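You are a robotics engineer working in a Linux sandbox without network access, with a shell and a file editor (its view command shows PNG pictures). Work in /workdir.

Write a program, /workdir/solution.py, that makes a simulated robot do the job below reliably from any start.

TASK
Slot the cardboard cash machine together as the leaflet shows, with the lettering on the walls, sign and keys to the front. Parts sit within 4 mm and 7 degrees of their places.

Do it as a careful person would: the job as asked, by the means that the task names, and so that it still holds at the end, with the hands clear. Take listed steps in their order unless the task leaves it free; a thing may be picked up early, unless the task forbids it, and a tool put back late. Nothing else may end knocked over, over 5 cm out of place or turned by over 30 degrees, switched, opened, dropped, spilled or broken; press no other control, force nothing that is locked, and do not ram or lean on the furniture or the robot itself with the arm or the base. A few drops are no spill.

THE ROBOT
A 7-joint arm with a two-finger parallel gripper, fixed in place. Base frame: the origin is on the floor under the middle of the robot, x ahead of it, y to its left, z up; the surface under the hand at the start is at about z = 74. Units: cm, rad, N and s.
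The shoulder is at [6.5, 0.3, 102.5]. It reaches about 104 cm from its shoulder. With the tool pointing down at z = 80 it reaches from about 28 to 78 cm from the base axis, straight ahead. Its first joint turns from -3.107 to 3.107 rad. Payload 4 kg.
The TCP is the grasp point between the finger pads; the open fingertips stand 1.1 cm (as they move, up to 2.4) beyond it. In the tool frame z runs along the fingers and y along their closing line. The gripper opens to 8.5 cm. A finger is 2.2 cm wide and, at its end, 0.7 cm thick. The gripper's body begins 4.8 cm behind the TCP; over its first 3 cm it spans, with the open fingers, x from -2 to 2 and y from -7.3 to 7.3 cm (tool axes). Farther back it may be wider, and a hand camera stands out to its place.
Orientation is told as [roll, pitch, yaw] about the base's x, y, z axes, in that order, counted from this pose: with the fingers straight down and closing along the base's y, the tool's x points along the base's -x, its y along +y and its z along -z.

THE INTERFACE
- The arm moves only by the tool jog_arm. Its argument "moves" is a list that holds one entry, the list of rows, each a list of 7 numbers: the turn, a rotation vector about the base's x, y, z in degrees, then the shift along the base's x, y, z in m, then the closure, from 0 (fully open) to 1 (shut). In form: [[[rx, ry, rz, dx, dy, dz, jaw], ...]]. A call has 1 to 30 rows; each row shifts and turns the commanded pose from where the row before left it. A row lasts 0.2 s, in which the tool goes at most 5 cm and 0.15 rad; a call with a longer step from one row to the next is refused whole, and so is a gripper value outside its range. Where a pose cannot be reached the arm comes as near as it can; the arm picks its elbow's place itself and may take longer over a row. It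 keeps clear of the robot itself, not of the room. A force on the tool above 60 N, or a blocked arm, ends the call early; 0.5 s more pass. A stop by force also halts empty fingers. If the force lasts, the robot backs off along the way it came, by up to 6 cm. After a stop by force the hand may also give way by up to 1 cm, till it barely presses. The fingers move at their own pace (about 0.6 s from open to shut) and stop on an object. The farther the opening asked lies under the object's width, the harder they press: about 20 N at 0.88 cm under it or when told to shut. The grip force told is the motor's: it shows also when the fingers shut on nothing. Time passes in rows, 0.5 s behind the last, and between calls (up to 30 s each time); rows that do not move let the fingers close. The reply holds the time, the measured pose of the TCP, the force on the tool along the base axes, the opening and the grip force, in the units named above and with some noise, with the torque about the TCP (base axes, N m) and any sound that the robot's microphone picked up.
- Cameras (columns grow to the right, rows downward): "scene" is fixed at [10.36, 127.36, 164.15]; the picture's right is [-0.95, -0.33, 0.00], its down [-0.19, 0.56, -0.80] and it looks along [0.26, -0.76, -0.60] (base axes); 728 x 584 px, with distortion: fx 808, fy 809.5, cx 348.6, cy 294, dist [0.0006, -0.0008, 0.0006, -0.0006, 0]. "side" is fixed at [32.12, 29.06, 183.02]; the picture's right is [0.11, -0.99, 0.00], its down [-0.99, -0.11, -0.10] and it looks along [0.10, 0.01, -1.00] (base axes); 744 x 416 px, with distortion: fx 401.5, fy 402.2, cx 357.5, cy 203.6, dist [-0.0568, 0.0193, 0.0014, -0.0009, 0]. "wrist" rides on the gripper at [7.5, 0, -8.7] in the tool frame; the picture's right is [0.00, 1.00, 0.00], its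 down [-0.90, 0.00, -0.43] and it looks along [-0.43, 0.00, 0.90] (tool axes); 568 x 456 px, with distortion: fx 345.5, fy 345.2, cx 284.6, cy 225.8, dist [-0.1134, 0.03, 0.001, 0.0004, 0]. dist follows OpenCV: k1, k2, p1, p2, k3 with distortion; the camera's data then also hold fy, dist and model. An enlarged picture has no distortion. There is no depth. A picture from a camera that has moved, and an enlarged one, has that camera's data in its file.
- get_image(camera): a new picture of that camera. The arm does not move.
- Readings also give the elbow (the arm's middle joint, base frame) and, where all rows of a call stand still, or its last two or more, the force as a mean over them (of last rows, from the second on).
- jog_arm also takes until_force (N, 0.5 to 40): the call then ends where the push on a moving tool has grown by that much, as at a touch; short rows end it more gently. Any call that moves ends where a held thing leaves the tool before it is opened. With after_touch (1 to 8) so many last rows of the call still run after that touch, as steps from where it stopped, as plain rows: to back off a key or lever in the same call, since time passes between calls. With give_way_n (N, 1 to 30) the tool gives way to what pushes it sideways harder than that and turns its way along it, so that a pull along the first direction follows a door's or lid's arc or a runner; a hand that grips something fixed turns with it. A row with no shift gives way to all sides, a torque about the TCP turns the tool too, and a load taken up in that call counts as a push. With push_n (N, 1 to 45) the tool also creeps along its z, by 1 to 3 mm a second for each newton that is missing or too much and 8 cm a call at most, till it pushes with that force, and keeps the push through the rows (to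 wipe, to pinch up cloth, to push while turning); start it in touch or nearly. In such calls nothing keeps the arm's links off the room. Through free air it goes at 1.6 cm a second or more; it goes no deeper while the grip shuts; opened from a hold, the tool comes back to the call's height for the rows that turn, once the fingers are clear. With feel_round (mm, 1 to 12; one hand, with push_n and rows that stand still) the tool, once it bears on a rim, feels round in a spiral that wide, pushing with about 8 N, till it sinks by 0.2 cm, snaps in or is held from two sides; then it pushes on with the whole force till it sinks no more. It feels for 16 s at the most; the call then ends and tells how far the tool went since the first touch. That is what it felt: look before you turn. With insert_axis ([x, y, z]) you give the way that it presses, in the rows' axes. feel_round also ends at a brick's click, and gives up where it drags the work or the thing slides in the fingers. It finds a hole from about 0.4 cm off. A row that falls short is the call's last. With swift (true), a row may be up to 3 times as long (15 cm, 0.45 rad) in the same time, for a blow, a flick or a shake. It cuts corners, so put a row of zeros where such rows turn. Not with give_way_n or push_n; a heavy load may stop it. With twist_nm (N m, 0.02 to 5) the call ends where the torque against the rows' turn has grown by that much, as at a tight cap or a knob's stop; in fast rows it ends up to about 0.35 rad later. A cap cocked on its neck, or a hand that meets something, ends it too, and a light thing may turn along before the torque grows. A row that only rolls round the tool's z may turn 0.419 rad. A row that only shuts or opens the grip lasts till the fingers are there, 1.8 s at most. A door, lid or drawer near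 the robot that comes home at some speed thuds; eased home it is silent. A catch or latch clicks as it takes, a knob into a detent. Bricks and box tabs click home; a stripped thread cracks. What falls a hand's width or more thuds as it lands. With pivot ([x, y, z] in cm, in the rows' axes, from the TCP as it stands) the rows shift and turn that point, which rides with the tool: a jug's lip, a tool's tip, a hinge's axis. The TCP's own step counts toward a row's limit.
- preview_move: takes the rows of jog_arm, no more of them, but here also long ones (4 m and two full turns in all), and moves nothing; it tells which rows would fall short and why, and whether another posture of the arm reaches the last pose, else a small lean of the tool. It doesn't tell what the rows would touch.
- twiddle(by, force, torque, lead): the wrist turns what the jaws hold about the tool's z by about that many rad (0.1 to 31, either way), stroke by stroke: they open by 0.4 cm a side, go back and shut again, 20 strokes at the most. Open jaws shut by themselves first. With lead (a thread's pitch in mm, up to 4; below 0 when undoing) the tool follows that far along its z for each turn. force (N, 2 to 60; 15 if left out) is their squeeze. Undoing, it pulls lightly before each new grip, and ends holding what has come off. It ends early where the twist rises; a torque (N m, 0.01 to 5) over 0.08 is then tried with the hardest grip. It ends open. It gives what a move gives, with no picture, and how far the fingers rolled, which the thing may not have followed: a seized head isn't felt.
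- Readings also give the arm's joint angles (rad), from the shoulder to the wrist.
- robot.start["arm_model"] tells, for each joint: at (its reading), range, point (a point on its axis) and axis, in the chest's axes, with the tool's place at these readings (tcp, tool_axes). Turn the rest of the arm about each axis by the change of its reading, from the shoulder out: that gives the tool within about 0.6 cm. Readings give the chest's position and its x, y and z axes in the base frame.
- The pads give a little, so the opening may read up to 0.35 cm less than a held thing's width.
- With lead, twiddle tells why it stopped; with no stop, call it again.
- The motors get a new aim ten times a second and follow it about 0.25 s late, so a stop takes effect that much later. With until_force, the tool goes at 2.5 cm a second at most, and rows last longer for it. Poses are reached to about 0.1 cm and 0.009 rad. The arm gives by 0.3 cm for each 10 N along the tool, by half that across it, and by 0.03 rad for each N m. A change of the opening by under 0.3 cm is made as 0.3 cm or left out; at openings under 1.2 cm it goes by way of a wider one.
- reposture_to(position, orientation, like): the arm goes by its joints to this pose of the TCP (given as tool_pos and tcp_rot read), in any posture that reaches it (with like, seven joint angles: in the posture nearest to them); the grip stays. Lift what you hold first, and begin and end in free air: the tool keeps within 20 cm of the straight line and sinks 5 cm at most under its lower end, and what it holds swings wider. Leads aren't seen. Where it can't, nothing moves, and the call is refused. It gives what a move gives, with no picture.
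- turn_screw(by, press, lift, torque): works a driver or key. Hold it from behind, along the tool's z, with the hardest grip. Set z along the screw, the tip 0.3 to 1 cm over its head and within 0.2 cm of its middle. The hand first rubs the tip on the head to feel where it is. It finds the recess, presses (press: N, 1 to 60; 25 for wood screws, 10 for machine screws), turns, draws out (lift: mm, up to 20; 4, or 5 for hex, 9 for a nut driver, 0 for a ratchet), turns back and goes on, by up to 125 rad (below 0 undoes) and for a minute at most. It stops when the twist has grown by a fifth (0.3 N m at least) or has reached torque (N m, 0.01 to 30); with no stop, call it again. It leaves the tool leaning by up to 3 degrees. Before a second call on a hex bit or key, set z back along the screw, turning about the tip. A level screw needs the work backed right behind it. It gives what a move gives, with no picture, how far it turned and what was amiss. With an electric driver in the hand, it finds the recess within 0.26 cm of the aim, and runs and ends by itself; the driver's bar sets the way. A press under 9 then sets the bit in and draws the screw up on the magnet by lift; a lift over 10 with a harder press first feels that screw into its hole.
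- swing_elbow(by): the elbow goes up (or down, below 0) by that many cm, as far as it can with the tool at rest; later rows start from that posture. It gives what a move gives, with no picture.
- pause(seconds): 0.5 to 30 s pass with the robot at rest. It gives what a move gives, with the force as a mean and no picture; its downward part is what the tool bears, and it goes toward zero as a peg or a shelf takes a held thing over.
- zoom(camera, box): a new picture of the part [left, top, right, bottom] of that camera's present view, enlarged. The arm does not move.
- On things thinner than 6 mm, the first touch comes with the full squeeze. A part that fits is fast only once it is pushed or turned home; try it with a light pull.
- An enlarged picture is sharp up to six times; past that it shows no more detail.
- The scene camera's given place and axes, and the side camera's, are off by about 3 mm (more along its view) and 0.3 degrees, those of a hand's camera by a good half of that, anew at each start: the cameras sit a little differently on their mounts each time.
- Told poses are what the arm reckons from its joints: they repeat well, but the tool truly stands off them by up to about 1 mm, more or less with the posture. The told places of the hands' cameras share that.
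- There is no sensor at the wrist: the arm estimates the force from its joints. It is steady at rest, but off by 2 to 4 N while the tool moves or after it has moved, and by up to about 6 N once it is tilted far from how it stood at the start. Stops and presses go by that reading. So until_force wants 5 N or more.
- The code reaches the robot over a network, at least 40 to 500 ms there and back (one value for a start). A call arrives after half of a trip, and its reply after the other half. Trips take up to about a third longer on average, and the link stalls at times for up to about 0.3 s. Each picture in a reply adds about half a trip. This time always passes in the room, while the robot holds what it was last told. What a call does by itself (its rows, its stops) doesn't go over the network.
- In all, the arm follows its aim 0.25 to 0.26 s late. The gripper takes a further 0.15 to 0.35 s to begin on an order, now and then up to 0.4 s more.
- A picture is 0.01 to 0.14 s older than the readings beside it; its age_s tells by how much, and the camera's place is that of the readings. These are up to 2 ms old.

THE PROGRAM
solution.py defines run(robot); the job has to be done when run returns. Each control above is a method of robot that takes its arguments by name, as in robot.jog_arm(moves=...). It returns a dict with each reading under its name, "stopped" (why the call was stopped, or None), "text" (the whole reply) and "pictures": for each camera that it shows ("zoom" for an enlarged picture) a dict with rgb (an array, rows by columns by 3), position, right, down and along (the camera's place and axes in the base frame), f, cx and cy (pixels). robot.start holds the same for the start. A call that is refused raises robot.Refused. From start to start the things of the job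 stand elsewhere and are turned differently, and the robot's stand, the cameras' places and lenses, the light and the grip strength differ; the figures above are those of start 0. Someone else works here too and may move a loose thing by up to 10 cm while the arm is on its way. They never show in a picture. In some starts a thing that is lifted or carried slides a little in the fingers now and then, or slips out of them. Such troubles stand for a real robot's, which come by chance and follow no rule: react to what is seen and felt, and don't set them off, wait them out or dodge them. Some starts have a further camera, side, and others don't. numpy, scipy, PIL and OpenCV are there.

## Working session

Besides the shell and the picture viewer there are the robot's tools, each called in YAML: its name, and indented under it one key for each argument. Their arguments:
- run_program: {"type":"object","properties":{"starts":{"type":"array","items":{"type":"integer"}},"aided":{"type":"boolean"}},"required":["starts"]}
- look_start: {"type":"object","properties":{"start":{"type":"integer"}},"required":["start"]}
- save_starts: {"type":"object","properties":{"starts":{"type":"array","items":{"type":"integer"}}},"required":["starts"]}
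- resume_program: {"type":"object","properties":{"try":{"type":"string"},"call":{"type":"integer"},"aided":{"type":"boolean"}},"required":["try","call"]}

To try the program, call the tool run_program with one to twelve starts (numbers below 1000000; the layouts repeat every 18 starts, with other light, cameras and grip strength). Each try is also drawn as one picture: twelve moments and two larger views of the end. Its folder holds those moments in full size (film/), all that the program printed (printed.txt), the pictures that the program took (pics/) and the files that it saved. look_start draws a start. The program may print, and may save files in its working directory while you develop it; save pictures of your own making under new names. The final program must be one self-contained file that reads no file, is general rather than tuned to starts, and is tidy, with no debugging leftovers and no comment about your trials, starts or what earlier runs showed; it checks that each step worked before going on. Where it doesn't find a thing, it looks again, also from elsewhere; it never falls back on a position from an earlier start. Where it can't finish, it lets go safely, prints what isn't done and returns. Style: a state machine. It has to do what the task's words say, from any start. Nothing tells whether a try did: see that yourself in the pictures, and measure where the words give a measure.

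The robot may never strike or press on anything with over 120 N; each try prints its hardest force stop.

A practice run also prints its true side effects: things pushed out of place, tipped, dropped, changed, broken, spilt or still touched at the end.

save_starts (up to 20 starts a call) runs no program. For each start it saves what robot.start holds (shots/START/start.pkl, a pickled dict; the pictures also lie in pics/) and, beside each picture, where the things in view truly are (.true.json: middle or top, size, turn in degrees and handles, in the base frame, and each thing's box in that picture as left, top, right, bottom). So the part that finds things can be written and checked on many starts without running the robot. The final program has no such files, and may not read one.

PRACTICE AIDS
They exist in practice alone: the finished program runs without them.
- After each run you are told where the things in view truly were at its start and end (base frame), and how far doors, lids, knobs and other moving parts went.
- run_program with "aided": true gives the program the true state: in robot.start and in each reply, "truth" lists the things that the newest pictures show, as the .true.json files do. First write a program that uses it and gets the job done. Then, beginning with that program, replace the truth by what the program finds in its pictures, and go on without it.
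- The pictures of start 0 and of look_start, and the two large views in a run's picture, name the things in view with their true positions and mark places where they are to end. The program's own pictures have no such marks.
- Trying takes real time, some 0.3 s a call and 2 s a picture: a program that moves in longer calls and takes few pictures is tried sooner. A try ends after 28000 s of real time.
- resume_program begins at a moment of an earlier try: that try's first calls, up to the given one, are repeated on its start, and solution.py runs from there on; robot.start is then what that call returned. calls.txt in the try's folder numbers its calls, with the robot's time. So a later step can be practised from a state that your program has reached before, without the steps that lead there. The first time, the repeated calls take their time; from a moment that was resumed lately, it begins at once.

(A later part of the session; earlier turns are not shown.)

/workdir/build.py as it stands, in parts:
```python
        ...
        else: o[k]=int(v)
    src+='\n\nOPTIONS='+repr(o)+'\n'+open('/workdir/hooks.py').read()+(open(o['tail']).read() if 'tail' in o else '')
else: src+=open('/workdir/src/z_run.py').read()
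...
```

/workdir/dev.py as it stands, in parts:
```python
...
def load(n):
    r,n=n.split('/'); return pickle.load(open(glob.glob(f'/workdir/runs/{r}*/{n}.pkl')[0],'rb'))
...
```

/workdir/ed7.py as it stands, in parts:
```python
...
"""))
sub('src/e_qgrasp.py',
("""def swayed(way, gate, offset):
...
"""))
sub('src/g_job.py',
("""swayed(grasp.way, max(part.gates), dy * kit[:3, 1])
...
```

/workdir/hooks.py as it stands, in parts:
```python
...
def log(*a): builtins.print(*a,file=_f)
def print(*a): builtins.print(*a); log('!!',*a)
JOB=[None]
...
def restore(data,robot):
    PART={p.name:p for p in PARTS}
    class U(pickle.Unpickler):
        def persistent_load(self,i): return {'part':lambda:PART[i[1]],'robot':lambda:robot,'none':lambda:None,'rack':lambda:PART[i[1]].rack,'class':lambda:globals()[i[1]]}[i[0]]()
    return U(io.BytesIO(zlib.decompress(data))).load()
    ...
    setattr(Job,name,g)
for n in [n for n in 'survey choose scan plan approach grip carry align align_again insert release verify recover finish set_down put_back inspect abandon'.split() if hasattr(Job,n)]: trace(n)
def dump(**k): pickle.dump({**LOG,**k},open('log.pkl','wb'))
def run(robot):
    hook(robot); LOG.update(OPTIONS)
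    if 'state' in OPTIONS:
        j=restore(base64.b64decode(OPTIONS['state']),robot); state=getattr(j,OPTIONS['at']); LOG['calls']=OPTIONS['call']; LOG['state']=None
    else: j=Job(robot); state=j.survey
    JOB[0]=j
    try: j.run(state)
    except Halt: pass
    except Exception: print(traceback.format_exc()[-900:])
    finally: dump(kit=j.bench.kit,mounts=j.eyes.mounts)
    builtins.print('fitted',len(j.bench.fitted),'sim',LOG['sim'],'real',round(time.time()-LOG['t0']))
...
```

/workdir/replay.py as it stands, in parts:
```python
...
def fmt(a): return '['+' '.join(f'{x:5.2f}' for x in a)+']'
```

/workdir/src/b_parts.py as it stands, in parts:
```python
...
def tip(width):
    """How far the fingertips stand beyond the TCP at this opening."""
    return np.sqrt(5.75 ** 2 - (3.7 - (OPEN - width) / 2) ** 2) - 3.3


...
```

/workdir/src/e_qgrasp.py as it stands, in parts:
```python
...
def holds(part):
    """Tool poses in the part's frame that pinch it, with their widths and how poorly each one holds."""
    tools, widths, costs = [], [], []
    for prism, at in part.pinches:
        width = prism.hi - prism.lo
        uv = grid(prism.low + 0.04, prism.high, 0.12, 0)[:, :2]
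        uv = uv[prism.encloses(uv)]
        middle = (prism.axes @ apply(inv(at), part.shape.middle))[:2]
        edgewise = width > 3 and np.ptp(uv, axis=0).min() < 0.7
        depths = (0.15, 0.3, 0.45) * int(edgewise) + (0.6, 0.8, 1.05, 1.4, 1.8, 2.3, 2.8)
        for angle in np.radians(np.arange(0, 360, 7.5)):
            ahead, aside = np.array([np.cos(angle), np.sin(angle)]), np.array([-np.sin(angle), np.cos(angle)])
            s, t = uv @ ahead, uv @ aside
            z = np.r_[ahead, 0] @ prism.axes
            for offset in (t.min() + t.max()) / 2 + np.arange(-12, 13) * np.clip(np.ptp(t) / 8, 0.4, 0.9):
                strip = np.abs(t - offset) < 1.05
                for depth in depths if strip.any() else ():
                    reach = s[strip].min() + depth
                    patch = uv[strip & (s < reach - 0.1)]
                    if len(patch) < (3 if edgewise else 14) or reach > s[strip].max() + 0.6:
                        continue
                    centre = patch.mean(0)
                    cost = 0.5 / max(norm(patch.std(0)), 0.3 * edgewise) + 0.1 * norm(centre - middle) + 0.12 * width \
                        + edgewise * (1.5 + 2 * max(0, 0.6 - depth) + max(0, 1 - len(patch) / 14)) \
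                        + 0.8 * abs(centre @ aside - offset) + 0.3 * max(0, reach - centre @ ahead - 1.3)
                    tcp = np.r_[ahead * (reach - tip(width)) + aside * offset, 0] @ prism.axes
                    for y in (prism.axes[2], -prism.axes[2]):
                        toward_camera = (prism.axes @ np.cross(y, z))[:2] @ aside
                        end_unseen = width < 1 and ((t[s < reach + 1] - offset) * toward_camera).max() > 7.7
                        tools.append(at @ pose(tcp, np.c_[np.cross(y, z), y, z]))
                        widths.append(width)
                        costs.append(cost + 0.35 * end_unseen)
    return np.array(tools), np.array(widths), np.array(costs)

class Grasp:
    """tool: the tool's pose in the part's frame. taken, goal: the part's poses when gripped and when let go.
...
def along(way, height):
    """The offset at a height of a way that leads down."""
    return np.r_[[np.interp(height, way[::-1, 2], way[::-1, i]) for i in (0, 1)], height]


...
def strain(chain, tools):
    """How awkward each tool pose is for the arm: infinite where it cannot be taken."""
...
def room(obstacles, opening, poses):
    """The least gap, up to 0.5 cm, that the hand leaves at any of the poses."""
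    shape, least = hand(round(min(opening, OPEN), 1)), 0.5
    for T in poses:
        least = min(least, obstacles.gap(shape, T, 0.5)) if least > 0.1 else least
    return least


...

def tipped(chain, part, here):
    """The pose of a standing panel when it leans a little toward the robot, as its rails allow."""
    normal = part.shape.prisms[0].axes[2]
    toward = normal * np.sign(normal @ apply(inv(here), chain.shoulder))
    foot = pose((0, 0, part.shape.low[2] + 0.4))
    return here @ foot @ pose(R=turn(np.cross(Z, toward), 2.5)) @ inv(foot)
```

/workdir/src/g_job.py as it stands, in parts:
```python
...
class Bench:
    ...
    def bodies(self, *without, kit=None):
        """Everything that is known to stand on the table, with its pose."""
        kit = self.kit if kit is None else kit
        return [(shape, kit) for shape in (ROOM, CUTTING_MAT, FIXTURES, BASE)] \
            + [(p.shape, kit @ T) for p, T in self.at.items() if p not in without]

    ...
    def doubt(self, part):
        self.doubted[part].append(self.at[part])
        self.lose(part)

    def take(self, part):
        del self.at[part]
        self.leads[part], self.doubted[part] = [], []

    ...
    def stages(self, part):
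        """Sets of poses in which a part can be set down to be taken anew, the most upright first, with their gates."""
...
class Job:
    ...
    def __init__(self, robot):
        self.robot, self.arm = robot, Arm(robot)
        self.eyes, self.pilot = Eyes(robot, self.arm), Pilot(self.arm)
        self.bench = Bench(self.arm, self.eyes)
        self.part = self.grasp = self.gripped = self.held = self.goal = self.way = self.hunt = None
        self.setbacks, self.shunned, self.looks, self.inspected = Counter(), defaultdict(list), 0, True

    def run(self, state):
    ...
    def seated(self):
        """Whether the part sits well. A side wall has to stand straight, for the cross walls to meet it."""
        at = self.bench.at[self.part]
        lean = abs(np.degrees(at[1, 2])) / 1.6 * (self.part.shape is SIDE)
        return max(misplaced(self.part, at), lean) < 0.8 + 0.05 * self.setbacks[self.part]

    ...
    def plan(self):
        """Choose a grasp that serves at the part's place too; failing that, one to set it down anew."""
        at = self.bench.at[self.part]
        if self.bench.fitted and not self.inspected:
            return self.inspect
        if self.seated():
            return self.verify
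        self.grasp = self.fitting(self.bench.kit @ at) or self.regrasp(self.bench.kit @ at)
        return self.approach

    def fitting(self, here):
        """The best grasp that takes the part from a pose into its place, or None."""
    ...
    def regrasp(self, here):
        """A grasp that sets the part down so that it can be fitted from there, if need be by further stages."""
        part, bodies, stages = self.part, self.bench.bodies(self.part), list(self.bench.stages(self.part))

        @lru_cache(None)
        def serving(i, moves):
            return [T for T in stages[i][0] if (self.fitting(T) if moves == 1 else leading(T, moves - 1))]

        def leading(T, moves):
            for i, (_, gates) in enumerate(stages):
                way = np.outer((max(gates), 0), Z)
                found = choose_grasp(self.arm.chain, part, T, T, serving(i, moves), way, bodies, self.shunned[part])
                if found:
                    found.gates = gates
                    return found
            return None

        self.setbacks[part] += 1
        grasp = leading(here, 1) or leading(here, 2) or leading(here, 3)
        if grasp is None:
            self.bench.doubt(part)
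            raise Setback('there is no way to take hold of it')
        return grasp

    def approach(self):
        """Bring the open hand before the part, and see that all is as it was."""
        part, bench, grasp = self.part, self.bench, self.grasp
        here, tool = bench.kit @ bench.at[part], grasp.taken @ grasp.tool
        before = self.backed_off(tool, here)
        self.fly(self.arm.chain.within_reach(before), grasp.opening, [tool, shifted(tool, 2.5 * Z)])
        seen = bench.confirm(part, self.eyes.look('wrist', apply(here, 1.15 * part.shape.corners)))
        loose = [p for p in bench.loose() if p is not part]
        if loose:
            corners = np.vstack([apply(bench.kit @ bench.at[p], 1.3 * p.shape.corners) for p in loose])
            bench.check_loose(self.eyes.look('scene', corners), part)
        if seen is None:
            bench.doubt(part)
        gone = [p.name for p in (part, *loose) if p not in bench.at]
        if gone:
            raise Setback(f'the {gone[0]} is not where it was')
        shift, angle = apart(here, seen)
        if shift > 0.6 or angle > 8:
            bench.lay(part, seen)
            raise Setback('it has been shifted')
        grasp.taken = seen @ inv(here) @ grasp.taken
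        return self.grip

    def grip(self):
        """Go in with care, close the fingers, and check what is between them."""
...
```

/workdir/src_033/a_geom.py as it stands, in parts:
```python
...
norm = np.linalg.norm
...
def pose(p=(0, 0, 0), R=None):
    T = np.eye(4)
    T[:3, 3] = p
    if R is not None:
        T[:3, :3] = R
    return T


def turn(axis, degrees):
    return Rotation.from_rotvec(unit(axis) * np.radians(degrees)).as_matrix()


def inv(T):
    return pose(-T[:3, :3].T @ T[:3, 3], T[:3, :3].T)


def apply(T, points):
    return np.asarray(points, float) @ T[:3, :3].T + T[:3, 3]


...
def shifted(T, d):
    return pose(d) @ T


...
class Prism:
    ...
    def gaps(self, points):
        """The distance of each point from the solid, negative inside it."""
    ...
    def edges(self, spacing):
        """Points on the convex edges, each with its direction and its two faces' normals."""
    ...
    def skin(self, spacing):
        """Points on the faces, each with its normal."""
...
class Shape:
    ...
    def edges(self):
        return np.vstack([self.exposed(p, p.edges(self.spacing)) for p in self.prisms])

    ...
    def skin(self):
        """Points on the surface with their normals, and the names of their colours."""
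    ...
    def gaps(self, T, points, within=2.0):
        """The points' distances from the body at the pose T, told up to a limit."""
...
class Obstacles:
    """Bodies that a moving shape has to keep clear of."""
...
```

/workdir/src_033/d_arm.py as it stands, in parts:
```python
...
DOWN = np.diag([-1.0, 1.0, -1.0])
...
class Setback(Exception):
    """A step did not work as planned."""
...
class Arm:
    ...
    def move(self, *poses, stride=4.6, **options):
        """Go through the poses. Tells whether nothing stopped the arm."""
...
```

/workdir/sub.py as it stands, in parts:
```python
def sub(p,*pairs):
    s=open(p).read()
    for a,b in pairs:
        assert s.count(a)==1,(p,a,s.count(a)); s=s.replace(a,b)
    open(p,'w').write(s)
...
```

```bash
cd /workdir; export OMP_NUM_THREADS=1; grep -H "^!!\|find card" runs/024_start6/dev.txt runs/023_start4/dev.txt runs/034_start135/dev.txt | cut -c1-220; cat mktail.py; cat src/d_arm.py | sed -n 75,146p
```

```text
runs/024_start6/dev.txt:!! scenario 6 ['card sleeve', 'right side wall', 'left side wall', 'front wall', 'back wall', 'screen!', 'deck!', 'card!', 'key block!', 'roof!', 'sign!']
runs/024_start6/dev.txt:     find card sleeve 7 [-15.71 -36.93   0.90  -0.00   0.00  92.97] [(0.99, -15.7, -36.9, 0.7), (0.96, -15.7, -36.9, 0.7), (0.92, -16.1, -36.9, 0.8)] 6s
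runs/024_start6/dev.txt:!! back wall: no clear way for the arm
runs/024_start6/dev.txt:!! screen: it has slipped out of the fingers
runs/024_start6/dev.txt:!! deck: it has slipped out of the fingers
runs/024_start6/dev.txt:!! card: it has slipped out of the fingers
runs/024_start6/dev.txt:     find card 5 [-13.92 -16.28  -1.74 -79.83 -49.73  50.16] [(1.14, -13.9, -16.3, -1.7), (1.14, -13.9, -16.3, -1.7), (1.14, -13.9, -16.3, -1.7)] 19s
runs/024_start6/dev.txt:!! card: there is no way to take hold of it
runs/023_start4/dev.txt:!! scenario 4 ['card sleeve!', 'right side wall', 'left side wall', 'back wall', 'deck', 'card!', 'key block!']
runs/023_start4/dev.txt:     find card sleeve 7 [-20.17 -27.09   0.90   0.00   0.00 146.01] [(1.04, -20.2, -27.1, 0.9), (1.03, -20.2, -27.1, 0.9), (1.03, -20.2, -27.1, 0.9)] 6s
runs/023_start4/dev.txt:!! card sleeve: it has slipped out of the fingers
runs/023_start4/dev.txt:     find card sleeve 5 [ -2.73  -3.80   0.90 -90.00   0.12  -0.12] [(1.08, -2.7, -3.8, 0.8), (1.07, -2.7, -3.8, 0.8), (1.07, -2.7, -3.8, 0.8)] 29s
runs/023_start4/dev.txt:!! card: it has slipped out of the fingers
runs/023_start4/dev.txt:     find card 5 [ -7.07 -13.45   1.09   5.74  67.90 162.81] [(0.89, -7.1, -13.4, 1.1), (0.89, -7.1, -13.5, 1.0), (0.89, -7.1, -13.5, 1.1)] 20s
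runs/023_start4/dev.txt:!! card: the card is not where it was
runs/023_start4/dev.txt:     find card 5 [ -7.06 -13.46   1.05 134.70  -4.61  -5.45] [(0.89, -7.1, -13.5, 1.0), (0.88, -7.1, -13.5, 1.0), (0.88, -7.1, -13.5, 1.0)] 23s
runs/023_start4/dev.txt:!! card: the fingers did not close on it as they should
runs/023_start4/dev.txt:     find card 5 None [(0.87, -7.3, -13.7, 0.9), (0.87, -7.2, -13.8, 1.2), (0.86, -7.3, -13.7, 0.9)] 25s
runs/023_start4/dev.txt:     find card 12 None [(0.83, -7.6, -13.7, 1.0), (0.83, -7.6, -13.7, 1.0), (0.83, -7.6, -13.7, 1.0)] 34s
runs/023_start4/dev.txt:     find card 20 None [(0.86, -7.2, -13.7, 1.0), (0.86, -7.2, -13.7, 0.9), (0.79, -7.0, -12.9, 1.5)] 57s
runs/023_start4/dev.txt:     find card 28 [ -7.24 -13.71   0.97  12.02  70.39 160.95] [(0.84, -7.2, -13.7, 1.0), (0.84, -7.2, -13.7, 1.0), (0.77, -7.5, -12.5, 1.3)] 71s
runs/023_start4/dev.txt:!! card: the fingers did not close on it as they should
runs/023_start4/dev.txt:     find card 5 None [(0.88, -7.3, -13.7, 1.0), (0.88, -7.3, -13.7, 0.9), (0.87, -7.3, -13.7, 0.9)] 27s
runs/023_start4/dev.txt:     find card 12 [ -7.55 -13.02  -0.24 -67.88   2.62  -3.16] [(0.95, -7.6, -13.0, -0.2), (0.94, -7.5, -13.0, -0.2), (0.93, -7.6, -13.0, -0.2)] 42s
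runs/023_start4/dev.txt:!! card: it has been shifted
runs/023_start4/dev.txt:!! GIVEN UP card
runs/023_start4/dev.txt:!! key block: it has slipped out of the fingers
runs/034_start135/dev.txt:     find card sleeve 7 [-14.79 -39.98   0.90   0.00  -0.00  74.64] [(0.97, -14.8, -40.0, 0.9), (0.96, -14.8, -40.0, 0.9), (0.96, -14.8, -40.0, 0.9)] 17s
runs/034_start135/dev.txt:!! card: it has slipped out of the fingers
runs/034_start135/dev.txt:     find card 5 None [(0.42, -6.5, -11.2, 2.4), (0.39, -6.6, -10.9, 2.4), (0.27, -6.5, -11.2, 2.4)] 28s
runs/034_start135/dev.txt:     find card 12 None [(0.85, -6.5, -11.2, 2.5), (0.55, -4.8, -11.7, 1.8), (0.53, -3.8, -7.9, 6.5)] 42s
runs/034_start135/dev.txt:     find card 20 None [(0.58, -3.0, -20.9, 0.1), (0.57, -3.5, -26.0, 0.3), (0.56, -3.4, -26.4, 0.5)] 62s
runs/034_start135/dev.txt:     find card 28 None [(0.58, -3.0, -20.9, 0.1), (0.57, -3.5, -26.0, 0.3), (0.56, -3.4, -26.4, 0.5)] 84s
runs/034_start135/dev.txt:!! card: it is nowhere to be seen
runs/034_start135/dev.txt:     find card 5 None [(0.41, -6.4, -11.2, 2.5), (0.41, -6.4, -11.2, 2.5), (0.39, -6.6, -10.9, 2.4)] 27s
runs/034_start135/dev.txt:     find card 12 [ -6.50 -11.15   2.53 -12.73 -12.83  -1.24] [(0.88, -6.5, -11.1, 2.5), (0.84, -6.5, -11.1, 2.5), (0.84, -6.5, -11.1, 2.5)] 34s
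import sys,json,glob
# mktail.py "START:part,part!,..." ...  ('!' = let it drop on its first carry; 'part!0.8' = at that share of the way)
scen=[]
for a in sys.argv[1:]:
    s,parts=a.split(':'); s=int(s)
    t={x['name']:x for f in glob.glob(f'/workdir/shots/{s%18}/pics/*.true.json') for x in json.load(open(f))['things']}
    b=t['back wall']; scen.append((b['centre'][:2],s,parts.split(',')))
open('tail2.py','w').write('\nSCEN='+repr(scen)+'''
T2=dict(plan=None,armed=None,dropped=set(),failed=set())
def scenario(self):
    if T2['plan'] is None:
        p=(self.bench.kit@PARTS[12].rack)[:2,3]; _,s,T2['plan']=min(SCEN,key=lambda x:norm(x[0]-p)); T2['rng']=np.random.default_rng(s)
        print('scenario',s,T2['plan'])
    return {x.split('!')[0].strip('~'):x.split('!')[1:] for x in T2['plan']}
Bench.missing=lambda self:[p for p in PARTS if p not in self.at and p not in T2['failed']]
def choose(self):
    todo=scenario(self)
    for p in PARTS:
        if self.setbacks[p]>=PATIENCE and p not in T2['failed'] or any(h in [f.name for f in T2['failed']] for h in p.hosts):
            if p not in T2['failed']: print('GIVEN UP',p.name)
            T2['failed'].add(p)
    left=[p for p in PARTS if p not in self.bench.fitted and p.name in todo and p not in T2['failed']]
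    if not left: return self.finish
    self.part,self.grasp=left[0],None
    return self.scan if self.bench.missing() else self.plan
Job.choose=choose; trace('choose')
_carry=Job.carry; _move=Arm.move
def carry(self):
    how=scenario(self)[self.part.name]
    if how and self.part not in T2['dropped']:
        T2['dropped'].add(self.part); T2['armed']=float(how[0]) if how[0] else T2['rng'].uniform(.15,.95)
    return _carry(self)
def move(self,*poses,stride=4.6,**o):
    if T2['armed'] and len(poses)>3:
        rows=self.rows(poses,stride,.145); d=np.cumsum(norm(np.array(rows)[:,3:5],axis=1)); k=int(np.searchsorted(d,T2['armed']*d[-1])); log('   DROP at',round(T2['armed'],2)); T2['armed']=None
        rows=[list(r) for r in rows[:k+1]]
        for r in rows[-2:]: r[6]=max(0,1-(self.width+1.2)/8.55)
        if len(rows)>30: self.robot.jog_arm(moves=[rows[:-10]]); rows=rows[-10:]
        self.robot.jog_arm(moves=[rows]); self.note(self.robot.pause(seconds=1)); self.squeeze=0
        return False
    return _move(self,*poses,stride=stride,**o)
_pinch=Arm.pinch
def pinch(self,width):
    j=JOB[0]; g=j.grasp
    if j.part.name+'~' in T2['plan'] and (j.part,0) not in T2['dropped']:
        T2['dropped'].add((j.part,0)); rng=T2['rng']; true=self.tool
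        P=apply(inv(true)@g.taken,j.part.shape.skin[0][:,0]); depth=tip(width)-P[np.abs(P[:,0])<1.1,2].min()
        d=min(rng.uniform(.5,1.5),depth-.35); a=rng.uniform(-5,5); log('   SLIDE',round(d,2),round(a,1),'depth',round(depth,2))
        self.move(shifted(true,d*Z)@pose(R=turn(Y,a))); r=_pinch(self,width); T2['true']=self.tool; self.tool=true; T2['fake']=True; return r
    return _pinch(self,width)
Arm.pinch=pinch
_out=Job.set_out
def set_out(self):
    if T2.pop('fake',0): self.arm.tool=T2['true']
    _out(self)
Job.set_out=set_out
Job.carry=carry; Arm.move=move
''')
        points = self.forward(joints)[1]
        ends = [self.shoulder - 40 * Z, self.shoulder, points[3], points[5]]
        return [(limb(round(norm(b - a))), pose(a, Rotation.align_vectors([b - a], [Z])[0].as_matrix()))
                for a, b in zip(ends, ends[1:])]

    def solve(self, goal, joints):
        """Joint angles near the given ones that reach the goal, or None."""
        for _ in range(80):
            T, points, axes = self.forward(joints)
            error = np.r_[(goal - T)[:3, 3] / 30, Rotation.from_matrix(goal[:3, :3] @ T[:3, :3].T).as_rotvec()]
            if norm(error) < 0.001:
                return joints
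            J = np.vstack([np.cross(axes, T[:3, 3] - points).T / 30, axes.T])
            change = J.T @ np.linalg.solve(J @ J.T + 1e-4 * np.eye(6), error)
            joints = np.clip(joints + change * min(1, 0.3 / np.abs(change).max()), *self.range.T)
        return None

    def upright(self, goal):
        """A posture for the goal with the elbow up and the joints clear of their stops."""
        heading = np.arctan2(*(goal[:2, 3] - self.shoulder[:2])[::-1])
        found = [self.solve(goal, np.array([heading + e / 2, 0.6, e, 1.2, -e / 2, 1.2, last]))
                 for e in (0, 0.5, -0.5) for last in (-2, 0, 2)]
        return min((q for q in found if q is not None), default=None, key=lambda q: abs(q[2]) + 0.2 * abs(q[4])
                   - 4 * min(0.3, np.minimum(q - self.range[:, 0], self.range[:, 1] - q).min()))


class Arm:
    """Moves the tool through poses, and keeps the latest readings."""

    def __init__(self, robot):
        self.robot, self.chain, self.jaw = robot, Chain(robot.start), 0.0
        self.stiffnesses = []
        self.note(robot.start)

    def note(self, reply):
        self.tool = pose(reply['tool_pos'], Rotation.from_euler('xyz', reply['tcp_rot']).as_matrix() @ DOWN)
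        self.reading, self.joints = self.tool, np.array(reply['joint angles'])
        self.width, self.squeeze = reply['gripper_width'], reply['grip_force']

    def rows(self, poses, stride, radians):
        rows, last = [], self.tool
        for T in poses:
            shift = (T - last)[:3, 3]
            rotation = Rotation.from_matrix(T[:3, :3] @ last[:3, :3].T).as_rotvec()
            n = max(1, int(np.ceil(max(norm(shift) / stride, norm(rotation) / radians))))
            rows += [np.r_[np.degrees(rotation) / n, shift / 100 / n, self.jaw].tolist()] * n
            last = T
        return rows

    def reaches(self, way, then=()):
        """Whether the arm can follow the way, and then go through further poses."""
        rows = self.rows([*thinned(np.array(way), 30 - len(then)), *then], 100, 3.2)
        return 'fall short' not in self.robot.preview_move(moves=[rows])['text']

    def move(self, *poses, stride=4.6, **options):
        """Go through the poses. Tells whether nothing stopped the arm."""
        rows = self.rows(poses, stride, 0.145)
        for i in range(0, len(rows), 30):
            reply = self.robot.jog_arm(moves=[rows[i:i + 30]], **options)
            self.note(self.robot.pause(seconds=1) if 'left the tool' in (reply['stopped'] or '') else reply)
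            if reply['stopped'] or 'out of reach' in reply['text']:
                return False
        return True

    def set_jaw(self, width):
        """The opening for the moves to come; at 0 the fingers shut on what is between them."""
        self.jaw = float(np.clip(1 - width / 8.55, 0, 1)) if width < OPEN else 0.0

    def grip(self, width):
        self.set_jaw(width)
        self.move(self.tool)
```

```bash
cd /workdir; cat src/e_plan.py; sed -n 165,224p src/d_arm.py
```

```text
# ----------------------------------------------------------------------------
# Ways through the air
# ----------------------------------------------------------------------------

SURFACE = 74.0
CRUISE = SURFACE + 8.5


def swing_and_twist(T):
    """The tool's lean from straight down, as a rotation vector, and its turn about the vertical."""
    lean = unit(np.cross(-Z, T[:3, 2])) * np.arccos(np.clip(-T[2, 2], -1, 1))
    R = Rotation.from_rotvec(-lean).as_matrix() @ T[:3, :3] @ DOWN
    return lean, np.arctan2(R[1, 0], R[0, 0])


class Pilot:
    """Brings the hand, with what it holds, to a pose: up, across and down.

    movers: shapes with their poses in the tool's frame. sag: how much lower these may come to hang on the way.
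    """

    def __init__(self, arm):
        self.arm, self.chain = arm, arm.chain
        self.obstacles, self.movers, self.sag = None, [], 0.0

    def legs(self, start, goal, height, turns):
        (lean0, twist0), (lean1, twist1) = swing_and_twist(start), swing_and_twist(goal)
        twist = (twist1 - twist0 + np.pi) % (2 * np.pi) - np.pi + 2 * np.pi * turns
        a, b = (shifted(T, (0, 0, max(0, height - T[2, 3]))) for T in (start, goal))
        n = int(np.ceil(max(norm((b - a)[:3, 3]) / 4.2, np.hypot(twist, norm(lean1 - lean0)) / 0.135, 1)))
        far = np.clip(self.chain.stretch(np.array([start, goal]))[0] + (0.5, 0), 71.5, FARTHEST + 0.2)
        near = np.clip(self.chain.stretch(np.array([start, goal]))[0], 0, 29)

        def limited(T, share):
            return self.chain.within_reach(T, *(np.interp(share, (0, 1), v) for v in (near, far)))

        def vertical(A, B, share):
            count = int(np.ceil(abs(B[2, 3] - A[2, 3]) / 4.2))
            return [limited(between(A, B, (i + 1) / count), share) for i in range(count)]

        across = []
        for s in np.arange(1, n + 1) / n:
            lean = Rotation.from_rotvec(lean0 + s * (lean1 - lean0)).as_matrix()
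            across.append(limited(pose((a + s * (b - a))[:3, 3],
                                       lean @ turn(Z, np.degrees(twist0 + s * twist)) @ DOWN), s))
        return vertical(start, a, 0), across, vertical(b, goal, 1)

    def plan(self, goal, turns=0):
        """The lowest way that is clear, or None."""
        def gaps(T):
            return np.array([self.obstacles.gap(shape, T @ at, 1.6) for shape, at in self.movers])

        def hanging(T):
            return T[2, 3] + self.sag - min(apply(T @ at, shape.corners)[:, 2].min() for shape, at in self.movers)

        start = self.arm.tool
        first, last = (np.minimum(gaps(T), 0.4) - 0.12 for T in (start, goal))
        lowest = max(start[2, 3], goal[2, 3])
        if norm((goal - start)[:2, 3]) > 4:
            lowest = max(lowest, CRUISE + max(hanging(start), hanging(goal)))
        for height in lowest + np.arange(0, 32, 2.0):
            up, across, down = self.legs(start, goal, height, turns)
            level = [shifted(T, -sag * Z) for sag in {0, self.sag} for T in [start, *up][-1:] + across]
            if all((gaps(T) > need).all() for leg, need in ((level, 1.5), (up, first), (down, last)) for T in leg):
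                return [*up, *up[-1:], *across, *across[-1:], *down][:-1] + [goal]
        return None

    def ways(self, goal):
        """Whole turns to add to the shortest twist, the likeliest first."""
        start = self.arm.tool
        twist = (swing_and_twist(goal)[1] - swing_and_twist(start)[1] + np.pi) % (2 * np.pi) - np.pi
        wrists = [T[:3, 3] - WRIST * T[:3, 2] - self.chain.shoulder for T in (start, goal)]
        heading = np.diff(np.unwrap([np.arctan2(w[1], w[0]) for w in wrists]))[0]
        roll = self.arm.joints[6] + self.arm.joints[4] * np.cos(self.arm.joints[5]) + twist - heading
        return sorted((0, -1, 1), key=lambda turns: abs(roll + 2 * np.pi * turns) + 0.1 * abs(turns))[:2]

    def fly(self, goal, obstacles, movers, sag, then):
        """Go to the goal in a posture from which the poses in `then` can be reached."""
        self.obstacles, self.movers, self.sag = obstacles, movers, sag
        if not sag and self.arm.overturned():
            return self.fly_by_joints(goal, then)
        if not sag:
            self.arm.raise_elbow()
        for turns in self.ways(goal):
            way = self.plan(goal, turns)
            if way and self.arm.reaches(way, then):
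                return self.arm.move(*way)
        if self.chain.upright(goal) is None:
            raise Setback('the arm cannot reach so far')
        return self.fly_by_joints(goal, then)

    def fly_by_joints(self, goal, then):
        """Change the posture high above everything, then come down."""
        load = self.movers[-1][0] if self.movers[1:] else PADS
        height = self.obstacles.high[1:, 2].max() + 10 + norm(load.high - load.low)
        high = [self.chain.within_reach(shifted(T, (0, 0, max(0, height - T[2, 3]))), 32, 62)
                for T in (self.arm.tool, goal)]
        way = self.plan(high[0])
        if way is None or not self.arm.move(*way):
            return False
        self.arm.reposture(high[1])
        way = self.plan(goal)
        if way is None or not self.arm.reaches(way, then):
            raise Setback('no clear way for the arm')
        return self.arm.move(*way)

    def vantage(self, target, distance, heading, camera):
        """A tool pose from which the hand's camera has the target above the fingers in its picture."""
        R = turn(Z, heading) @ DOWN
        T = pose(-R @ (distance * unit((-0.25, 0, 1)) + camera[:3, 3]), R)
        axis = np.cross(Z, self.chain.shoulder - target)
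        leaning = np.array([pose(target, turn(axis, lean)) @ T for lean in sorted(range(-24, 49, 4), key=abs)])
        reach, bend, _ = self.chain.stretch(leaning)
        return leaning[np.argmax((reach > 30) & (reach < 71) & (bend < 1.9))]
    def overturned(self):
        """Whether the shoulder faces away from the work, where its first joint soon comes to its stop."""
        return self.joints[1] < -0.3

    def raise_elbow(self):
        if abs(self.joints[2]) > 0.8:
            self.note(self.robot.swing_elbow(by=15))

    def reposture(self, goal):
        joints = self.chain.upright(goal)
        if joints is None:
            raise Setback('no posture reaches the goal')
        angles = Rotation.from_matrix(goal[:3, :3] @ DOWN).as_euler('xyz')
        self.note(self.robot.reposture_to(position=goal[:3, 3].tolist(), orientation=angles.tolist(),
                                          like=joints.tolist()))


class Eyes:
    """Takes pictures, and keeps what is known of the cameras' true poses."""

    def __init__(self, robot, arm):
        self.robot, self.arm = robot, arm
        self.lenses = {name: View(robot.start['pictures'][name]) for name in ('wrist', 'scene')}
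        self.mounts = {name: np.eye(4) for name in self.lenses}
        self.on_hand, self.discords = inv(arm.tool) @ self.lenses['wrist'].told, []

    def camera(self, name, tool):
        return (tool @ self.on_hand if name == 'wrist' else self.lenses[name].told) @ self.mounts[name]

    def pixels(self, name, points, tool):
        return self.lenses[name].project(points, self.camera(name, tool))

    def discord(self, position):
        """How far the hand camera's told places steadily lie from where the arm's readings put them."""
        tool = self.arm.reading
        self.discords.append(np.c_[tool[:3, :3], np.eye(3), position - (tool @ self.on_hand)[:3, 3]])
        rows = np.vstack(self.discords)
        return rows[-3:, :6] @ np.linalg.lstsq(rows[:, :6], rows[:, 6], rcond=0.02)[0]

    def look(self, name, points=None):
        """A view of a camera: whole, or enlarged round the points."""
        if points is None:
            picture = self.robot.get_image(camera=name)['pictures'][name]
        else:
            size = self.lenses[name].size
            pixels = self.pixels(name, points, self.arm.tool).clip(0, size)
            low, high = pixels.min(0), pixels.max(0)
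            half = size * np.clip(((high - low + 8) / size).max(), 1 / 6, 0.98) / 2
            middle = np.clip((low + high) / 2, half, size - half)
            box = np.rint(np.r_[middle - half, middle + half]).astype(int).tolist()
            picture = self.robot.zoom(camera=name, box=box)['pictures']['zoom']
        if name == 'wrist':
            picture = {**picture, 'position': picture['position'] - self.discord(np.array(picture['position']))}
        view = View(picture, self.mounts[name])
        if name == 'wrist':
            self.arm.tool = view.told @ inv(self.on_hand)
        view.hand = [(hand(round(self.arm.width, 1), name != 'wrist'), self.arm.tool)]
        if name != 'wrist':
            view.hand += self.arm.chain.limbs(self.arm.joints)
        return view
```

```bash
cd /workdir; export OMP_NUM_THREADS=1; cp -r src src_034; cat > ed8.py <<'EOF'
from sub import *
sub('src/e_qgrasp.py',
("(0.6, 0.8, 1.05, 1.4, 1.8, 2.3, 2.8)","(0.6, 0.8, 1.0, 1.25, 1.5, 1.8, 2.3, 2.8)"),
("reach > s[strip].max() + 0.6:","reach > s[strip].max() + 1.2:"),
("""                        + 0.8 * abs(centre @ aside - offset) + 0.3 * max(0, reach - centre @ ahead - 1.3)
""","""                        + 0.8 * abs(centre @ aside - offset) \\
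                        + np.interp(reach - centre @ ahead, (0, 1.1, 1.3, 3.3), (0.9, 0, 0, 0.6))
"""),
("""def tipped(chain""","""def choose_drag(chain, part, here, bodies, tried):
    \"\"\"A touch of the shut fingers on top of a part, with a way to draw it into the open. None if there is none.\"\"\"
    points = apply(here, np.vstack([part.shape.edges[:, 0], part.shape.skin[0][:, 0]]))
    others, standing, middle = Obstacles(bodies), Obstacles(bodies[2:]), apply(here, part.shape.middle)
    ways = sorted((4 * turn(Z, a)[:, 0] for a in range(0, 360, 40)), key=lambda d: -standing.gaps(points + d, 3).mean())
    for way in ways[tried:]:
        for spot in np.linspace(middle, points[np.argmax(points @ way)], 4)[:3]:
            spot[2] = points[norm((points - spot)[:, :2], axis=1) < 1.1, 2].max() + tip(0)
            tools = np.array([pose(spot, turn(Z, a) @ DOWN) for a in range(0, 360, 30)])
            costs = strain(chain, tools) + strain(chain, shifted(tools, way))
            for tool in tools[np.argsort(costs)[:np.isfinite(costs).sum()]]:
                if room(others, 0, [shifted(tool, share * way) for share in (0, 0.3, 0.6, 1)]) > 0.15:
                    return Grasp(inv(here) @ tool, 0, here, shifted(here, way), way, 0, 0, 0)
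    return None


def tipped(chain"""))
sub('src/g_job.py',
("""        \"\"\"Choose a grasp that serves at the part's place too; failing that, one to set it down anew.\"\"\"
        at = self.bench.at[self.part]
        if self.bench.fitted and not self.inspected:
            return self.inspect
        if self.seated():
            return self.verify
        self.grasp = self.fitting(self.bench.kit @ at) or self.regrasp(self.bench.kit @ at)
        return self.approach
""","""        \"\"\"Choose a grasp that serves at the part's place too; else one to set it down anew; else a way to drag it.\"\"\"
        part, bench = self.part, self.bench
        if bench.fitted and not self.inspected:
            return self.inspect
        if self.seated():
            return self.verify
        here = bench.kit @ bench.at[part]
        self.grasp = self.fitting(here) or self.regrasp(here) \\
            or choose_drag(self.arm.chain, part, here, bench.bodies(part), self.drags[part])
        if self.grasp is None:
            bench.doubt(part)
            raise Setback('there is no way to take hold of it')
        return self.approach
"""),
("""        grasp = leading(here, 1) or leading(here, 2) or leading(here, 3)
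        if grasp is None:
            self.bench.doubt(part)
            raise Setback('there is no way to take hold of it')
        return grasp
""","""        return leading(here, 1) or leading(here, 2) or leading(here, 3)
"""),
("""if need be by further stages.\"\"\"""","""if need be by further stages, or None.\"\"\""""),
("""        return self.grip

    def grip(self):""","""        return self.grip if grasp.width else self.drag

    def drag(self):
        \"\"\"Press the shut fingertips lightly on the part and draw it along. Then it has to be found anew.\"\"\"
        arm, bench, grasp = self.arm, self.bench, self.grasp
        tool = grasp.taken @ grasp.tool
        arm.move(shifted(tool, 0.5 * Z), shifted(tool, -0.8 * Z), stride=0.3, until_force=5)
        arm.move(shifted(arm.tool, grasp.way), stride=0.4, until_force=10)
        arm.move(shifted(arm.tool, 3 * Z), stride=1.5)
        self.drags[self.part] += 1
        bench.take(self.part)
        bench.leads[self.part] = [inv(bench.kit) @ T for T in (grasp.goal, grasp.taken)]
        return self.choose

    def grip(self):"""),
("""        self.setbacks, self.shunned, self.looks, self.inspected = Counter(), defaultdict(list), 0, True
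""","""        self.setbacks, self.drags, self.shunned = Counter(), Counter(), defaultdict(list)
        self.looks, self.inspected = 0, True
"""))
sub('hooks.py',("survey choose scan plan approach grip","survey choose scan plan approach drag grip"),
("    JOB[0]=j\n    try: j.run","    JOB[0]=j; j.__dict__.setdefault('drags',Counter())\n    try: j.run"))
EOF
python ed8.py; python build.py && python unused.py; python build.py dev limit=4800 patience=8
cat > t62.py <<'EOF'
from replay import *
import time
for run in sys.argv[1:]:
    L=pickle.load(open(f'runs/{run}/log.pkl','rb')); S=L['states']
    for k,(call,label,data) in enumerate(S[:-1]):
        if label.endswith(':plan') and S[k+1][1].split(':')[1] in('approach','recover'):
            j=restore(data); j.drags=Counter(); j.robot=None; t=time.time()
            old=restore(S[k+1][2]).grasp
            try: j.plan()
            except Setback as e: print(label,e); continue
            g=j.grasp
            f=lambda g:g and f"c{g.cost:.2f} w{g.width} o{g.opening:.1f} r{g.release:.1f} tcp{fmt(g.tool[:3,3])} z{fmt(g.tool[:3,2])}"
            same=old is not None and np.allclose(old.tool,g.tool,atol=0.06)
            print(f'{label:22s}','same' if same else f'{f(old)} -> {f(g)} {g.way if not g.width else ""}',f'{time.time()-t:.0f}s')
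EOF
python t62.py 034_start134 034_start124
```

```text
2384 lines
2515 lines
battery:plan           c0.80 w1.7 o2.7 r2.8 tcp[ 0.00 -0.02  1.46] z[ 0.00 -0.00 -1.00] -> c0.80 w1.7 o2.7 r2.8 tcp[ 0.00 -0.02  1.46] z[ 0.00 -0.00 -1.00]  1s
motor:plan             same 1s
receipt roll:plan      c2.08 w2.4 o4.6 r3.5 tcp[ 1.53  0.00 -1.20] z[-0.79  0.00  0.61] -> c2.28 w2.4 o4.6 r3.5 tcp[ 1.45  0.00 -1.14] z[-0.79  0.00  0.61]  3s
card sleeve:plan       same 1s
right bearer:plan      same 2s
left bearer:plan       same 2s
back roller:plan       c1.06 w1.8 o2.8 r2.9 tcp[ 0.00  0.00  1.77] z[ 0.00 -0.00 -1.00] -> c1.06 w1.8 o4.0 r2.9 tcp[ 0.00  0.00  1.32] z[ 0.00 -0.00 -1.00]  0s
front roller:plan      c1.06 w1.8 o2.8 r2.9 tcp[ 0.00  0.00  1.77] z[ 0.00 -0.00 -1.00] -> c1.06 w1.8 o4.0 r2.9 tcp[ 0.00  0.00  1.32] z[ 0.00 -0.00 -1.00]  0s
money:plan             same 1s
right side wall:plan   same 3s
left side wall:plan    same 3s
front wall:plan        same 2s
back wall:plan         same 2s
screen:plan            same 2s
deck:plan              c3.44 w1.8 o4.0 r2.9 tcp[-0.66  5.49  3.03] z[ 0.66  0.24 -0.71] -> c3.90 w1.8 o4.0 r2.4 tcp[-0.53  5.54  2.89] z[ 0.66  0.24 -0.71]  2s
card:plan              c1.10 w0.3 o1.3 r1.3 tcp[ 0.00  0.00  5.02] z[-0.00  0.00 -1.00] -> c1.44 w0.3 o1.3 r1.3 tcp[ 0.00  0.00  4.92] z[-0.00  0.00 -1.00]  1s
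key block:plan         same 2s
roof:plan              c2.99 w5.8 o6.8 r6.9 tcp[ 0.00 -0.04  1.43] z[ 0.00 -0.00 -1.00] -> c2.99 w5.8 o6.8 r6.9 tcp[ 0.00 -0.04  0.78] z[ 0.00 -0.00 -1.00]  1s
roof:plan              None -> c0.00 w0 o0.0 r0.0 tcp[-1.12 -0.01  2.81] z[ 0.37  0.00 -0.93] [-3.759 -1.368  0.   ] 18s
roof:plan              None -> c0.00 w0 o0.0 r0.0 tcp[-1.12 -0.02  2.81] z[ 0.37  0.00 -0.93] [-3.759 -1.368  0.   ] 18s
roof:plan              None -> c0.00 w0 o0.0 r0.0 tcp[-1.11 -0.02  2.81] z[ 0.37  0.00 -0.93] [-3.759 -1.368  0.   ] 19s
roof:plan              None -> c0.00 w0 o0.0 r0.0 tcp[-1.12 -0.02  2.81] z[ 0.37  0.00 -0.93] [-3.759 -1.368  0.   ] 19s
battery:plan           same 0s
motor:plan             same 0s
receipt roll:plan      same 2s
card sleeve:plan       same 0s
right bearer:plan      same 0s
left bearer:plan       same 0s
back roller:plan       c1.06 w1.8 o2.8 r2.9 tcp[ 0.00  0.00  1.77] z[ 0.00 -0.00 -1.00] -> c1.06 w1.8 o4.0 r2.9 tcp[ 0.00  0.00  1.32] z[ 0.00 -0.00 -1.00]  0s
front roller:plan      c1.06 w1.8 o2.8 r2.9 tcp[ 0.00  0.00  1.77] z[ 0.00 -0.00 -1.00] -> c1.06 w1.8 o4.0 r2.9 tcp[ 0.00  0.00  1.32] z[ 0.00 -0.00 -1.00]  0s
money:plan             same 1s
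right side wall:plan   same 0s
left side wall:plan    same 0s
front wall:plan        same 0s
back wall:plan         same 0s
screen:plan            same 0s
deck:plan              c3.41 w1.8 o4.0 r2.9 tcp[-0.66  5.49  3.03] z[ 0.66  0.24 -0.71] -> c3.90 w1.8 o4.0 r2.4 tcp[-0.53  5.54  2.89] z[ 0.66  0.24 -0.71]  1s
card:plan              c1.06 w0.3 o1.3 r1.3 tcp[ 0.00  0.00  5.02] z[-0.00  0.00 -1.00] -> c1.40 w0.3 o1.3 r1.3 tcp[ 0.00  0.00  4.92] z[-0.00  0.00 -1.00]  0s
key block:plan         same 2s
roof:plan              c3.12 w5.8 o6.8 r6.9 tcp[ 0.00 -0.37  1.19] z[ 0.00  0.26 -0.97] -> c3.12 w5.8 o7.3 r6.9 tcp[ 0.00 -0.13  0.65] z[ 0.00  0.13 -0.99]  0s
sign:plan              same 1s
```

```bash
cd /workdir; export OMP_NUM_THREADS=1; sed -i 's/(0.6, 0.8, 1.0, 1.25, 1.5, 1.8, 2.3, 2.8)/(0.6, 0.8, 1.05, 1.25, 1.4, 1.8, 2.3, 2.8)/' src/e_qgrasp.py; python build.py dev limit=4800 patience=8; python t62.py 034_start124 034_start130 034_start133| grep -v same; cat build.py; tail -12 hooks.py
```

```text
2515 lines
back roller:plan       c1.06 w1.8 o2.8 r2.9 tcp[ 0.00  0.00  1.77] z[ 0.00 -0.00 -1.00] -> c1.06 w1.8 o4.0 r2.9 tcp[ 0.00  0.00  1.32] z[ 0.00 -0.00 -1.00]  1s
front roller:plan      c1.06 w1.8 o2.8 r2.9 tcp[ 0.00  0.00  1.77] z[ 0.00 -0.00 -1.00] -> c1.06 w1.8 o4.0 r2.9 tcp[ 0.00  0.00  1.32] z[ 0.00 -0.00 -1.00]  1s
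deck:plan              c3.41 w1.8 o4.0 r2.9 tcp[-0.66  5.49  3.03] z[ 0.66  0.24 -0.71] -> c3.92 w1.8 o4.0 r2.9 tcp[-0.28  5.63  2.97] z[ 0.57  0.21 -0.79]  3s
roof:plan              c3.12 w5.8 o6.8 r6.9 tcp[ 0.00 -0.37  1.19] z[ 0.00  0.26 -0.97] -> c3.12 w5.8 o7.3 r6.9 tcp[ 0.00 -0.14  0.75] z[ 0.00  0.13 -0.99]  1s
sign:plan              c0.89 w0.6 o1.6 r1.7 tcp[ 0.00 -0.43  2.12] z[ 0.00  0.26 -0.97] -> c0.89 w0.6 o1.6 r1.7 tcp[ 0.00 -0.43  2.12] z[ 0.00  0.26 -0.97]  1s
back roller:plan       c1.06 w1.8 o2.8 r2.9 tcp[ 0.00  0.00  1.77] z[ 0.00 -0.00 -1.00] -> c1.06 w1.8 o4.0 r2.9 tcp[ 0.00  0.00  1.32] z[ 0.00 -0.00 -1.00]  0s
front roller:plan      c1.06 w1.8 o2.8 r2.9 tcp[ 0.00  0.00  1.97] z[ 0.00 -0.00 -1.00] -> c1.06 w1.8 o4.0 r2.9 tcp[ 0.00  0.00  1.32] z[ 0.00 -0.00 -1.00]  0s
left side wall:plan    c2.16 w0.6 o1.6 r1.7 tcp[-4.27  0.00 -0.07] z[ 0.79  0.00 -0.61] -> c1.91 w0.6 o2.8 r1.7 tcp[-3.49  0.00  0.16] z[ 0.61  0.00 -0.79]  0s
deck:plan              c3.43 w1.8 o4.0 r2.9 tcp[-0.66  5.49  3.03] z[ 0.66  0.24 -0.71] -> c3.95 w1.8 o4.0 r2.9 tcp[-0.49  5.55  2.86] z[ 0.66  0.24 -0.71]  1s
roof:plan              c2.99 w5.8 o6.8 r6.9 tcp[ 0.00 -0.04  1.43] z[ 0.00 -0.00 -1.00] -> c2.99 w5.8 o6.8 r6.9 tcp[ 0.00 -0.04  0.78] z[ 0.00 -0.00 -1.00]  0s
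receipt roll:plan      c1.81 w2.4 o4.6 r3.5 tcp[ 1.65  0.00  1.37] z[-0.87  0.00 -0.50] -> c2.17 w2.4 o4.6 r3.5 tcp[ 1.50  0.00  0.82] z[-0.87  0.00 -0.50]  1s
back roller:plan       c1.06 w1.8 o2.8 r2.9 tcp[ 0.00  0.00  1.77] z[ 0.00 -0.00 -1.00] -> c1.06 w1.8 o4.0 r2.9 tcp[ 0.00  0.00  1.32] z[ 0.00 -0.00 -1.00]  0s
front roller:plan      c1.06 w1.8 o2.8 r2.9 tcp[ 0.00  0.00  1.77] z[ 0.00 -0.00 -1.00] -> c1.06 w1.8 o4.0 r2.9 tcp[ 0.00  0.00  1.32] z[ 0.00 -0.00 -1.00]  0s
right side wall:plan   c1.39 w0.6 o1.6 r1.7 tcp[ 0.67  0.00  0.96] z[ 0.26  0.00 -0.97] -> c1.40 w0.6 o1.6 r1.7 tcp[ 1.12  0.00 -0.10] z[ 0.50  0.00 -0.87]  0s
roof:plan              c2.99 w5.8 o6.8 r6.9 tcp[ 0.00 -0.04  1.43] z[ 0.00 -0.00 -1.00] -> c2.99 w5.8 o7.3 r6.9 tcp[ 0.00 -0.04  0.63] z[ 0.00 -0.00 -1.00]  0s
import glob,sys,pickle,base64
# build.py            -> final;  build.py dev [upto=N] [limit=S] [from=RUN:label[:nth]]
src=''.join(open(f).read() for f in sorted(glob.glob('/workdir/src/[a-y]_*.py')))
if sys.argv[1:2]==['dev']:
    o={}
    for a in sys.argv[2:]:
        k,v=a.split('=')
        if k=='from':
            run,label,*n=v.split('/'); L=pickle.load(open(glob.glob(f'/workdir/runs/{run}')[0]+'/log.pkl','rb'))
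            call,label,data=[s for s in L['states'] if s[1]==label][int(n[0]) if n else 0]
            o.update(state=base64.b64encode(data).decode(),at=label.split(':')[1],call=call); print('resume',run,'call',call)
        elif k=='tail': o['tail']=v
        else: o[k]=int(v)
    src+='\n\nOPTIONS='+repr(o)+'\n'+open('/workdir/hooks.py').read()+(open(o['tail']).read() if 'tail' in o else '')
else: src+=open('/workdir/src/z_run.py').read()
open('/workdir/solution.py','w').write(src)
compile(src,'solution.py','exec'); print(len(src.splitlines()),'lines')
def run(robot):
    hook(robot); LOG.update(OPTIONS)
    if 'state' in OPTIONS:
        j=restore(base64.b64decode(OPTIONS['state']),robot); state=getattr(j,OPTIONS['at']); LOG['calls']=OPTIONS['call']; LOG['state']=None
    else: j=Job(robot); state=j.survey
    JOB[0]=j; j.__dict__.setdefault('drags',Counter())
    try: j.run(state)
    except Halt: pass
    except Exception: print(traceback.format_exc()[-900:])
    finally: dump(kit=j.bench.kit,mounts=j.eyes.mounts)
    builtins.print('fitted',len(j.bench.fitted),'sim',LOG['sim'],'real',round(time.time()-LOG['t0']))
PATIENCE=OPTIONS.get('patience',3)
```

```bash
cd /workdir; export OMP_NUM_THREADS=1; sed -i 's/(0, 1.1, 1.3, 3.3), (0.9, 0, 0, 0.6))/(0, 1.1, 1.3, 3.3), (0.3, 0, 0, 0.6))/' src/e_qgrasp.py; python build.py dev limit=4800 patience=8; python t62.py 034_start124 034_start130 034_start133 034_start128| grep -v same
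```

```text
2515 lines
battery:plan           c0.83 w1.7 o2.7 r2.8 tcp[ 0.00 -0.02  1.96] z[ 0.00 -0.00 -1.00] -> c0.83 w1.7 o2.7 r2.8 tcp[ 0.00 -0.02  1.96] z[ 0.00 -0.00 -1.00]  2s
card sleeve:plan       c0.88 w1.8 o2.8 r2.9 tcp[-0.02  0.00  2.12] z[-0.00  0.00 -1.00] -> c0.88 w1.8 o2.8 r2.9 tcp[-0.02  0.00  2.12] z[-0.00  0.00 -1.00]  1s
back roller:plan       c1.06 w1.8 o2.8 r2.9 tcp[ 0.00  0.00  1.77] z[ 0.00 -0.00 -1.00] -> c1.06 w1.8 o4.0 r2.9 tcp[ 0.00  0.00  1.32] z[ 0.00 -0.00 -1.00]  1s
front roller:plan      c1.06 w1.8 o2.8 r2.9 tcp[ 0.00  0.00  1.77] z[ 0.00 -0.00 -1.00] -> c1.06 w1.8 o4.0 r2.9 tcp[ 0.00  0.00  1.32] z[ 0.00 -0.00 -1.00]  0s
roof:plan              c3.12 w5.8 o6.8 r6.9 tcp[ 0.00 -0.37  1.19] z[ 0.00  0.26 -0.97] -> c3.12 w5.8 o7.3 r6.9 tcp[ 0.00 -0.14  0.75] z[ 0.00  0.13 -0.99]  1s
left bearer:plan       c1.04 w0.6 o1.6 r1.7 tcp[-2.12  0.00  2.80] z[ 0.13  0.00 -0.99] -> c1.04 w0.6 o1.6 r1.7 tcp[-2.12  0.00  2.80] z[ 0.13  0.00 -0.99]  0s
back roller:plan       c1.06 w1.8 o2.8 r2.9 tcp[ 0.00  0.00  1.77] z[ 0.00 -0.00 -1.00] -> c1.06 w1.8 o4.0 r2.9 tcp[ 0.00  0.00  1.32] z[ 0.00 -0.00 -1.00]  0s
front roller:plan      c1.06 w1.8 o2.8 r2.9 tcp[ 0.00  0.00  1.97] z[ 0.00 -0.00 -1.00] -> c1.06 w1.8 o4.0 r2.9 tcp[ 0.00  0.00  1.32] z[ 0.00 -0.00 -1.00]  0s
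roof:plan              c2.99 w5.8 o6.8 r6.9 tcp[ 0.00 -0.04  1.43] z[ 0.00 -0.00 -1.00] -> c2.99 w5.8 o7.3 r6.9 tcp[ 0.00 -0.04  0.63] z[ 0.00 -0.00 -1.00]  0s
receipt roll:plan      c1.81 w2.4 o4.6 r3.5 tcp[ 1.65  0.00  1.37] z[-0.87  0.00 -0.50] -> c1.94 w2.4 o4.6 r3.5 tcp[ 1.48  0.00  1.27] z[-0.87  0.00 -0.50]  1s
back roller:plan       c1.06 w1.8 o2.8 r2.9 tcp[ 0.00  0.00  1.77] z[ 0.00 -0.00 -1.00] -> c1.06 w1.8 o4.0 r2.9 tcp[ 0.00  0.00  1.32] z[ 0.00 -0.00 -1.00]  0s
front roller:plan      c1.06 w1.8 o2.8 r2.9 tcp[ 0.00  0.00  1.77] z[ 0.00 -0.00 -1.00] -> c1.06 w1.8 o4.0 r2.9 tcp[ 0.00  0.00  1.32] z[ 0.00 -0.00 -1.00]  0s
right side wall:plan   c1.39 w0.6 o1.6 r1.7 tcp[ 0.67  0.00  0.96] z[ 0.26  0.00 -0.97] -> c1.38 w0.6 o1.6 r1.7 tcp[ 1.12  0.00 -0.10] z[ 0.50  0.00 -0.87]  0s
roof:plan              c2.99 w5.8 o6.8 r6.9 tcp[ 0.00 -0.04  1.43] z[ 0.00 -0.00 -1.00] -> c2.99 w5.8 o6.8 r6.9 tcp[ 0.00 -0.04  0.78] z[ 0.00 -0.00 -1.00]  0s
sign:plan              c0.69 w0.6 o1.6 r1.7 tcp[ 0.00 -0.02  1.85] z[ 0.00 -0.00 -1.00] -> c0.69 w0.6 o1.6 r1.7 tcp[ 0.00 -0.02  1.85] z[ 0.00 -0.00 -1.00]  0s
back roller:plan       c1.06 w1.8 o2.8 r2.9 tcp[ 0.00  0.00  1.77] z[ 0.00 -0.00 -1.00] -> c1.06 w1.8 o4.0 r2.9 tcp[ 0.00  0.00  1.32] z[ 0.00 -0.00 -1.00]  0s
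front roller:plan      c1.06 w1.8 o2.8 r2.9 tcp[ 0.00  0.00  1.77] z[ 0.00 -0.00 -1.00] -> c1.06 w1.8 o4.0 r2.9 tcp[ 0.00  0.00  1.32] z[ 0.00 -0.00 -1.00]  0s
right side wall:plan   c1.39 w0.6 o1.6 r1.7 tcp[ 0.67  0.00  0.96] z[ 0.26  0.00 -0.97] -> c1.38 w0.6 o1.6 r1.7 tcp[ 1.12  0.00 -0.10] z[ 0.50  0.00 -0.87]  0s
card:plan              c1.16 w0.3 o1.3 r1.3 tcp[ 0.00  0.00  5.02] z[-0.00  0.00 -1.00] -> c1.19 w0.3 o1.3 r1.3 tcp[ 0.00  0.00  5.17] z[-0.00  0.00 -1.00]  0s
roof:plan              c2.99 w5.8 o6.8 r6.9 tcp[ 0.00 -0.04  1.23] z[ 0.00 -0.00 -1.00] -> c2.99 w5.8 o6.8 r6.9 tcp[ 0.00 -0.04  0.78] z[ 0.00 -0.00 -1.00]  0s
```

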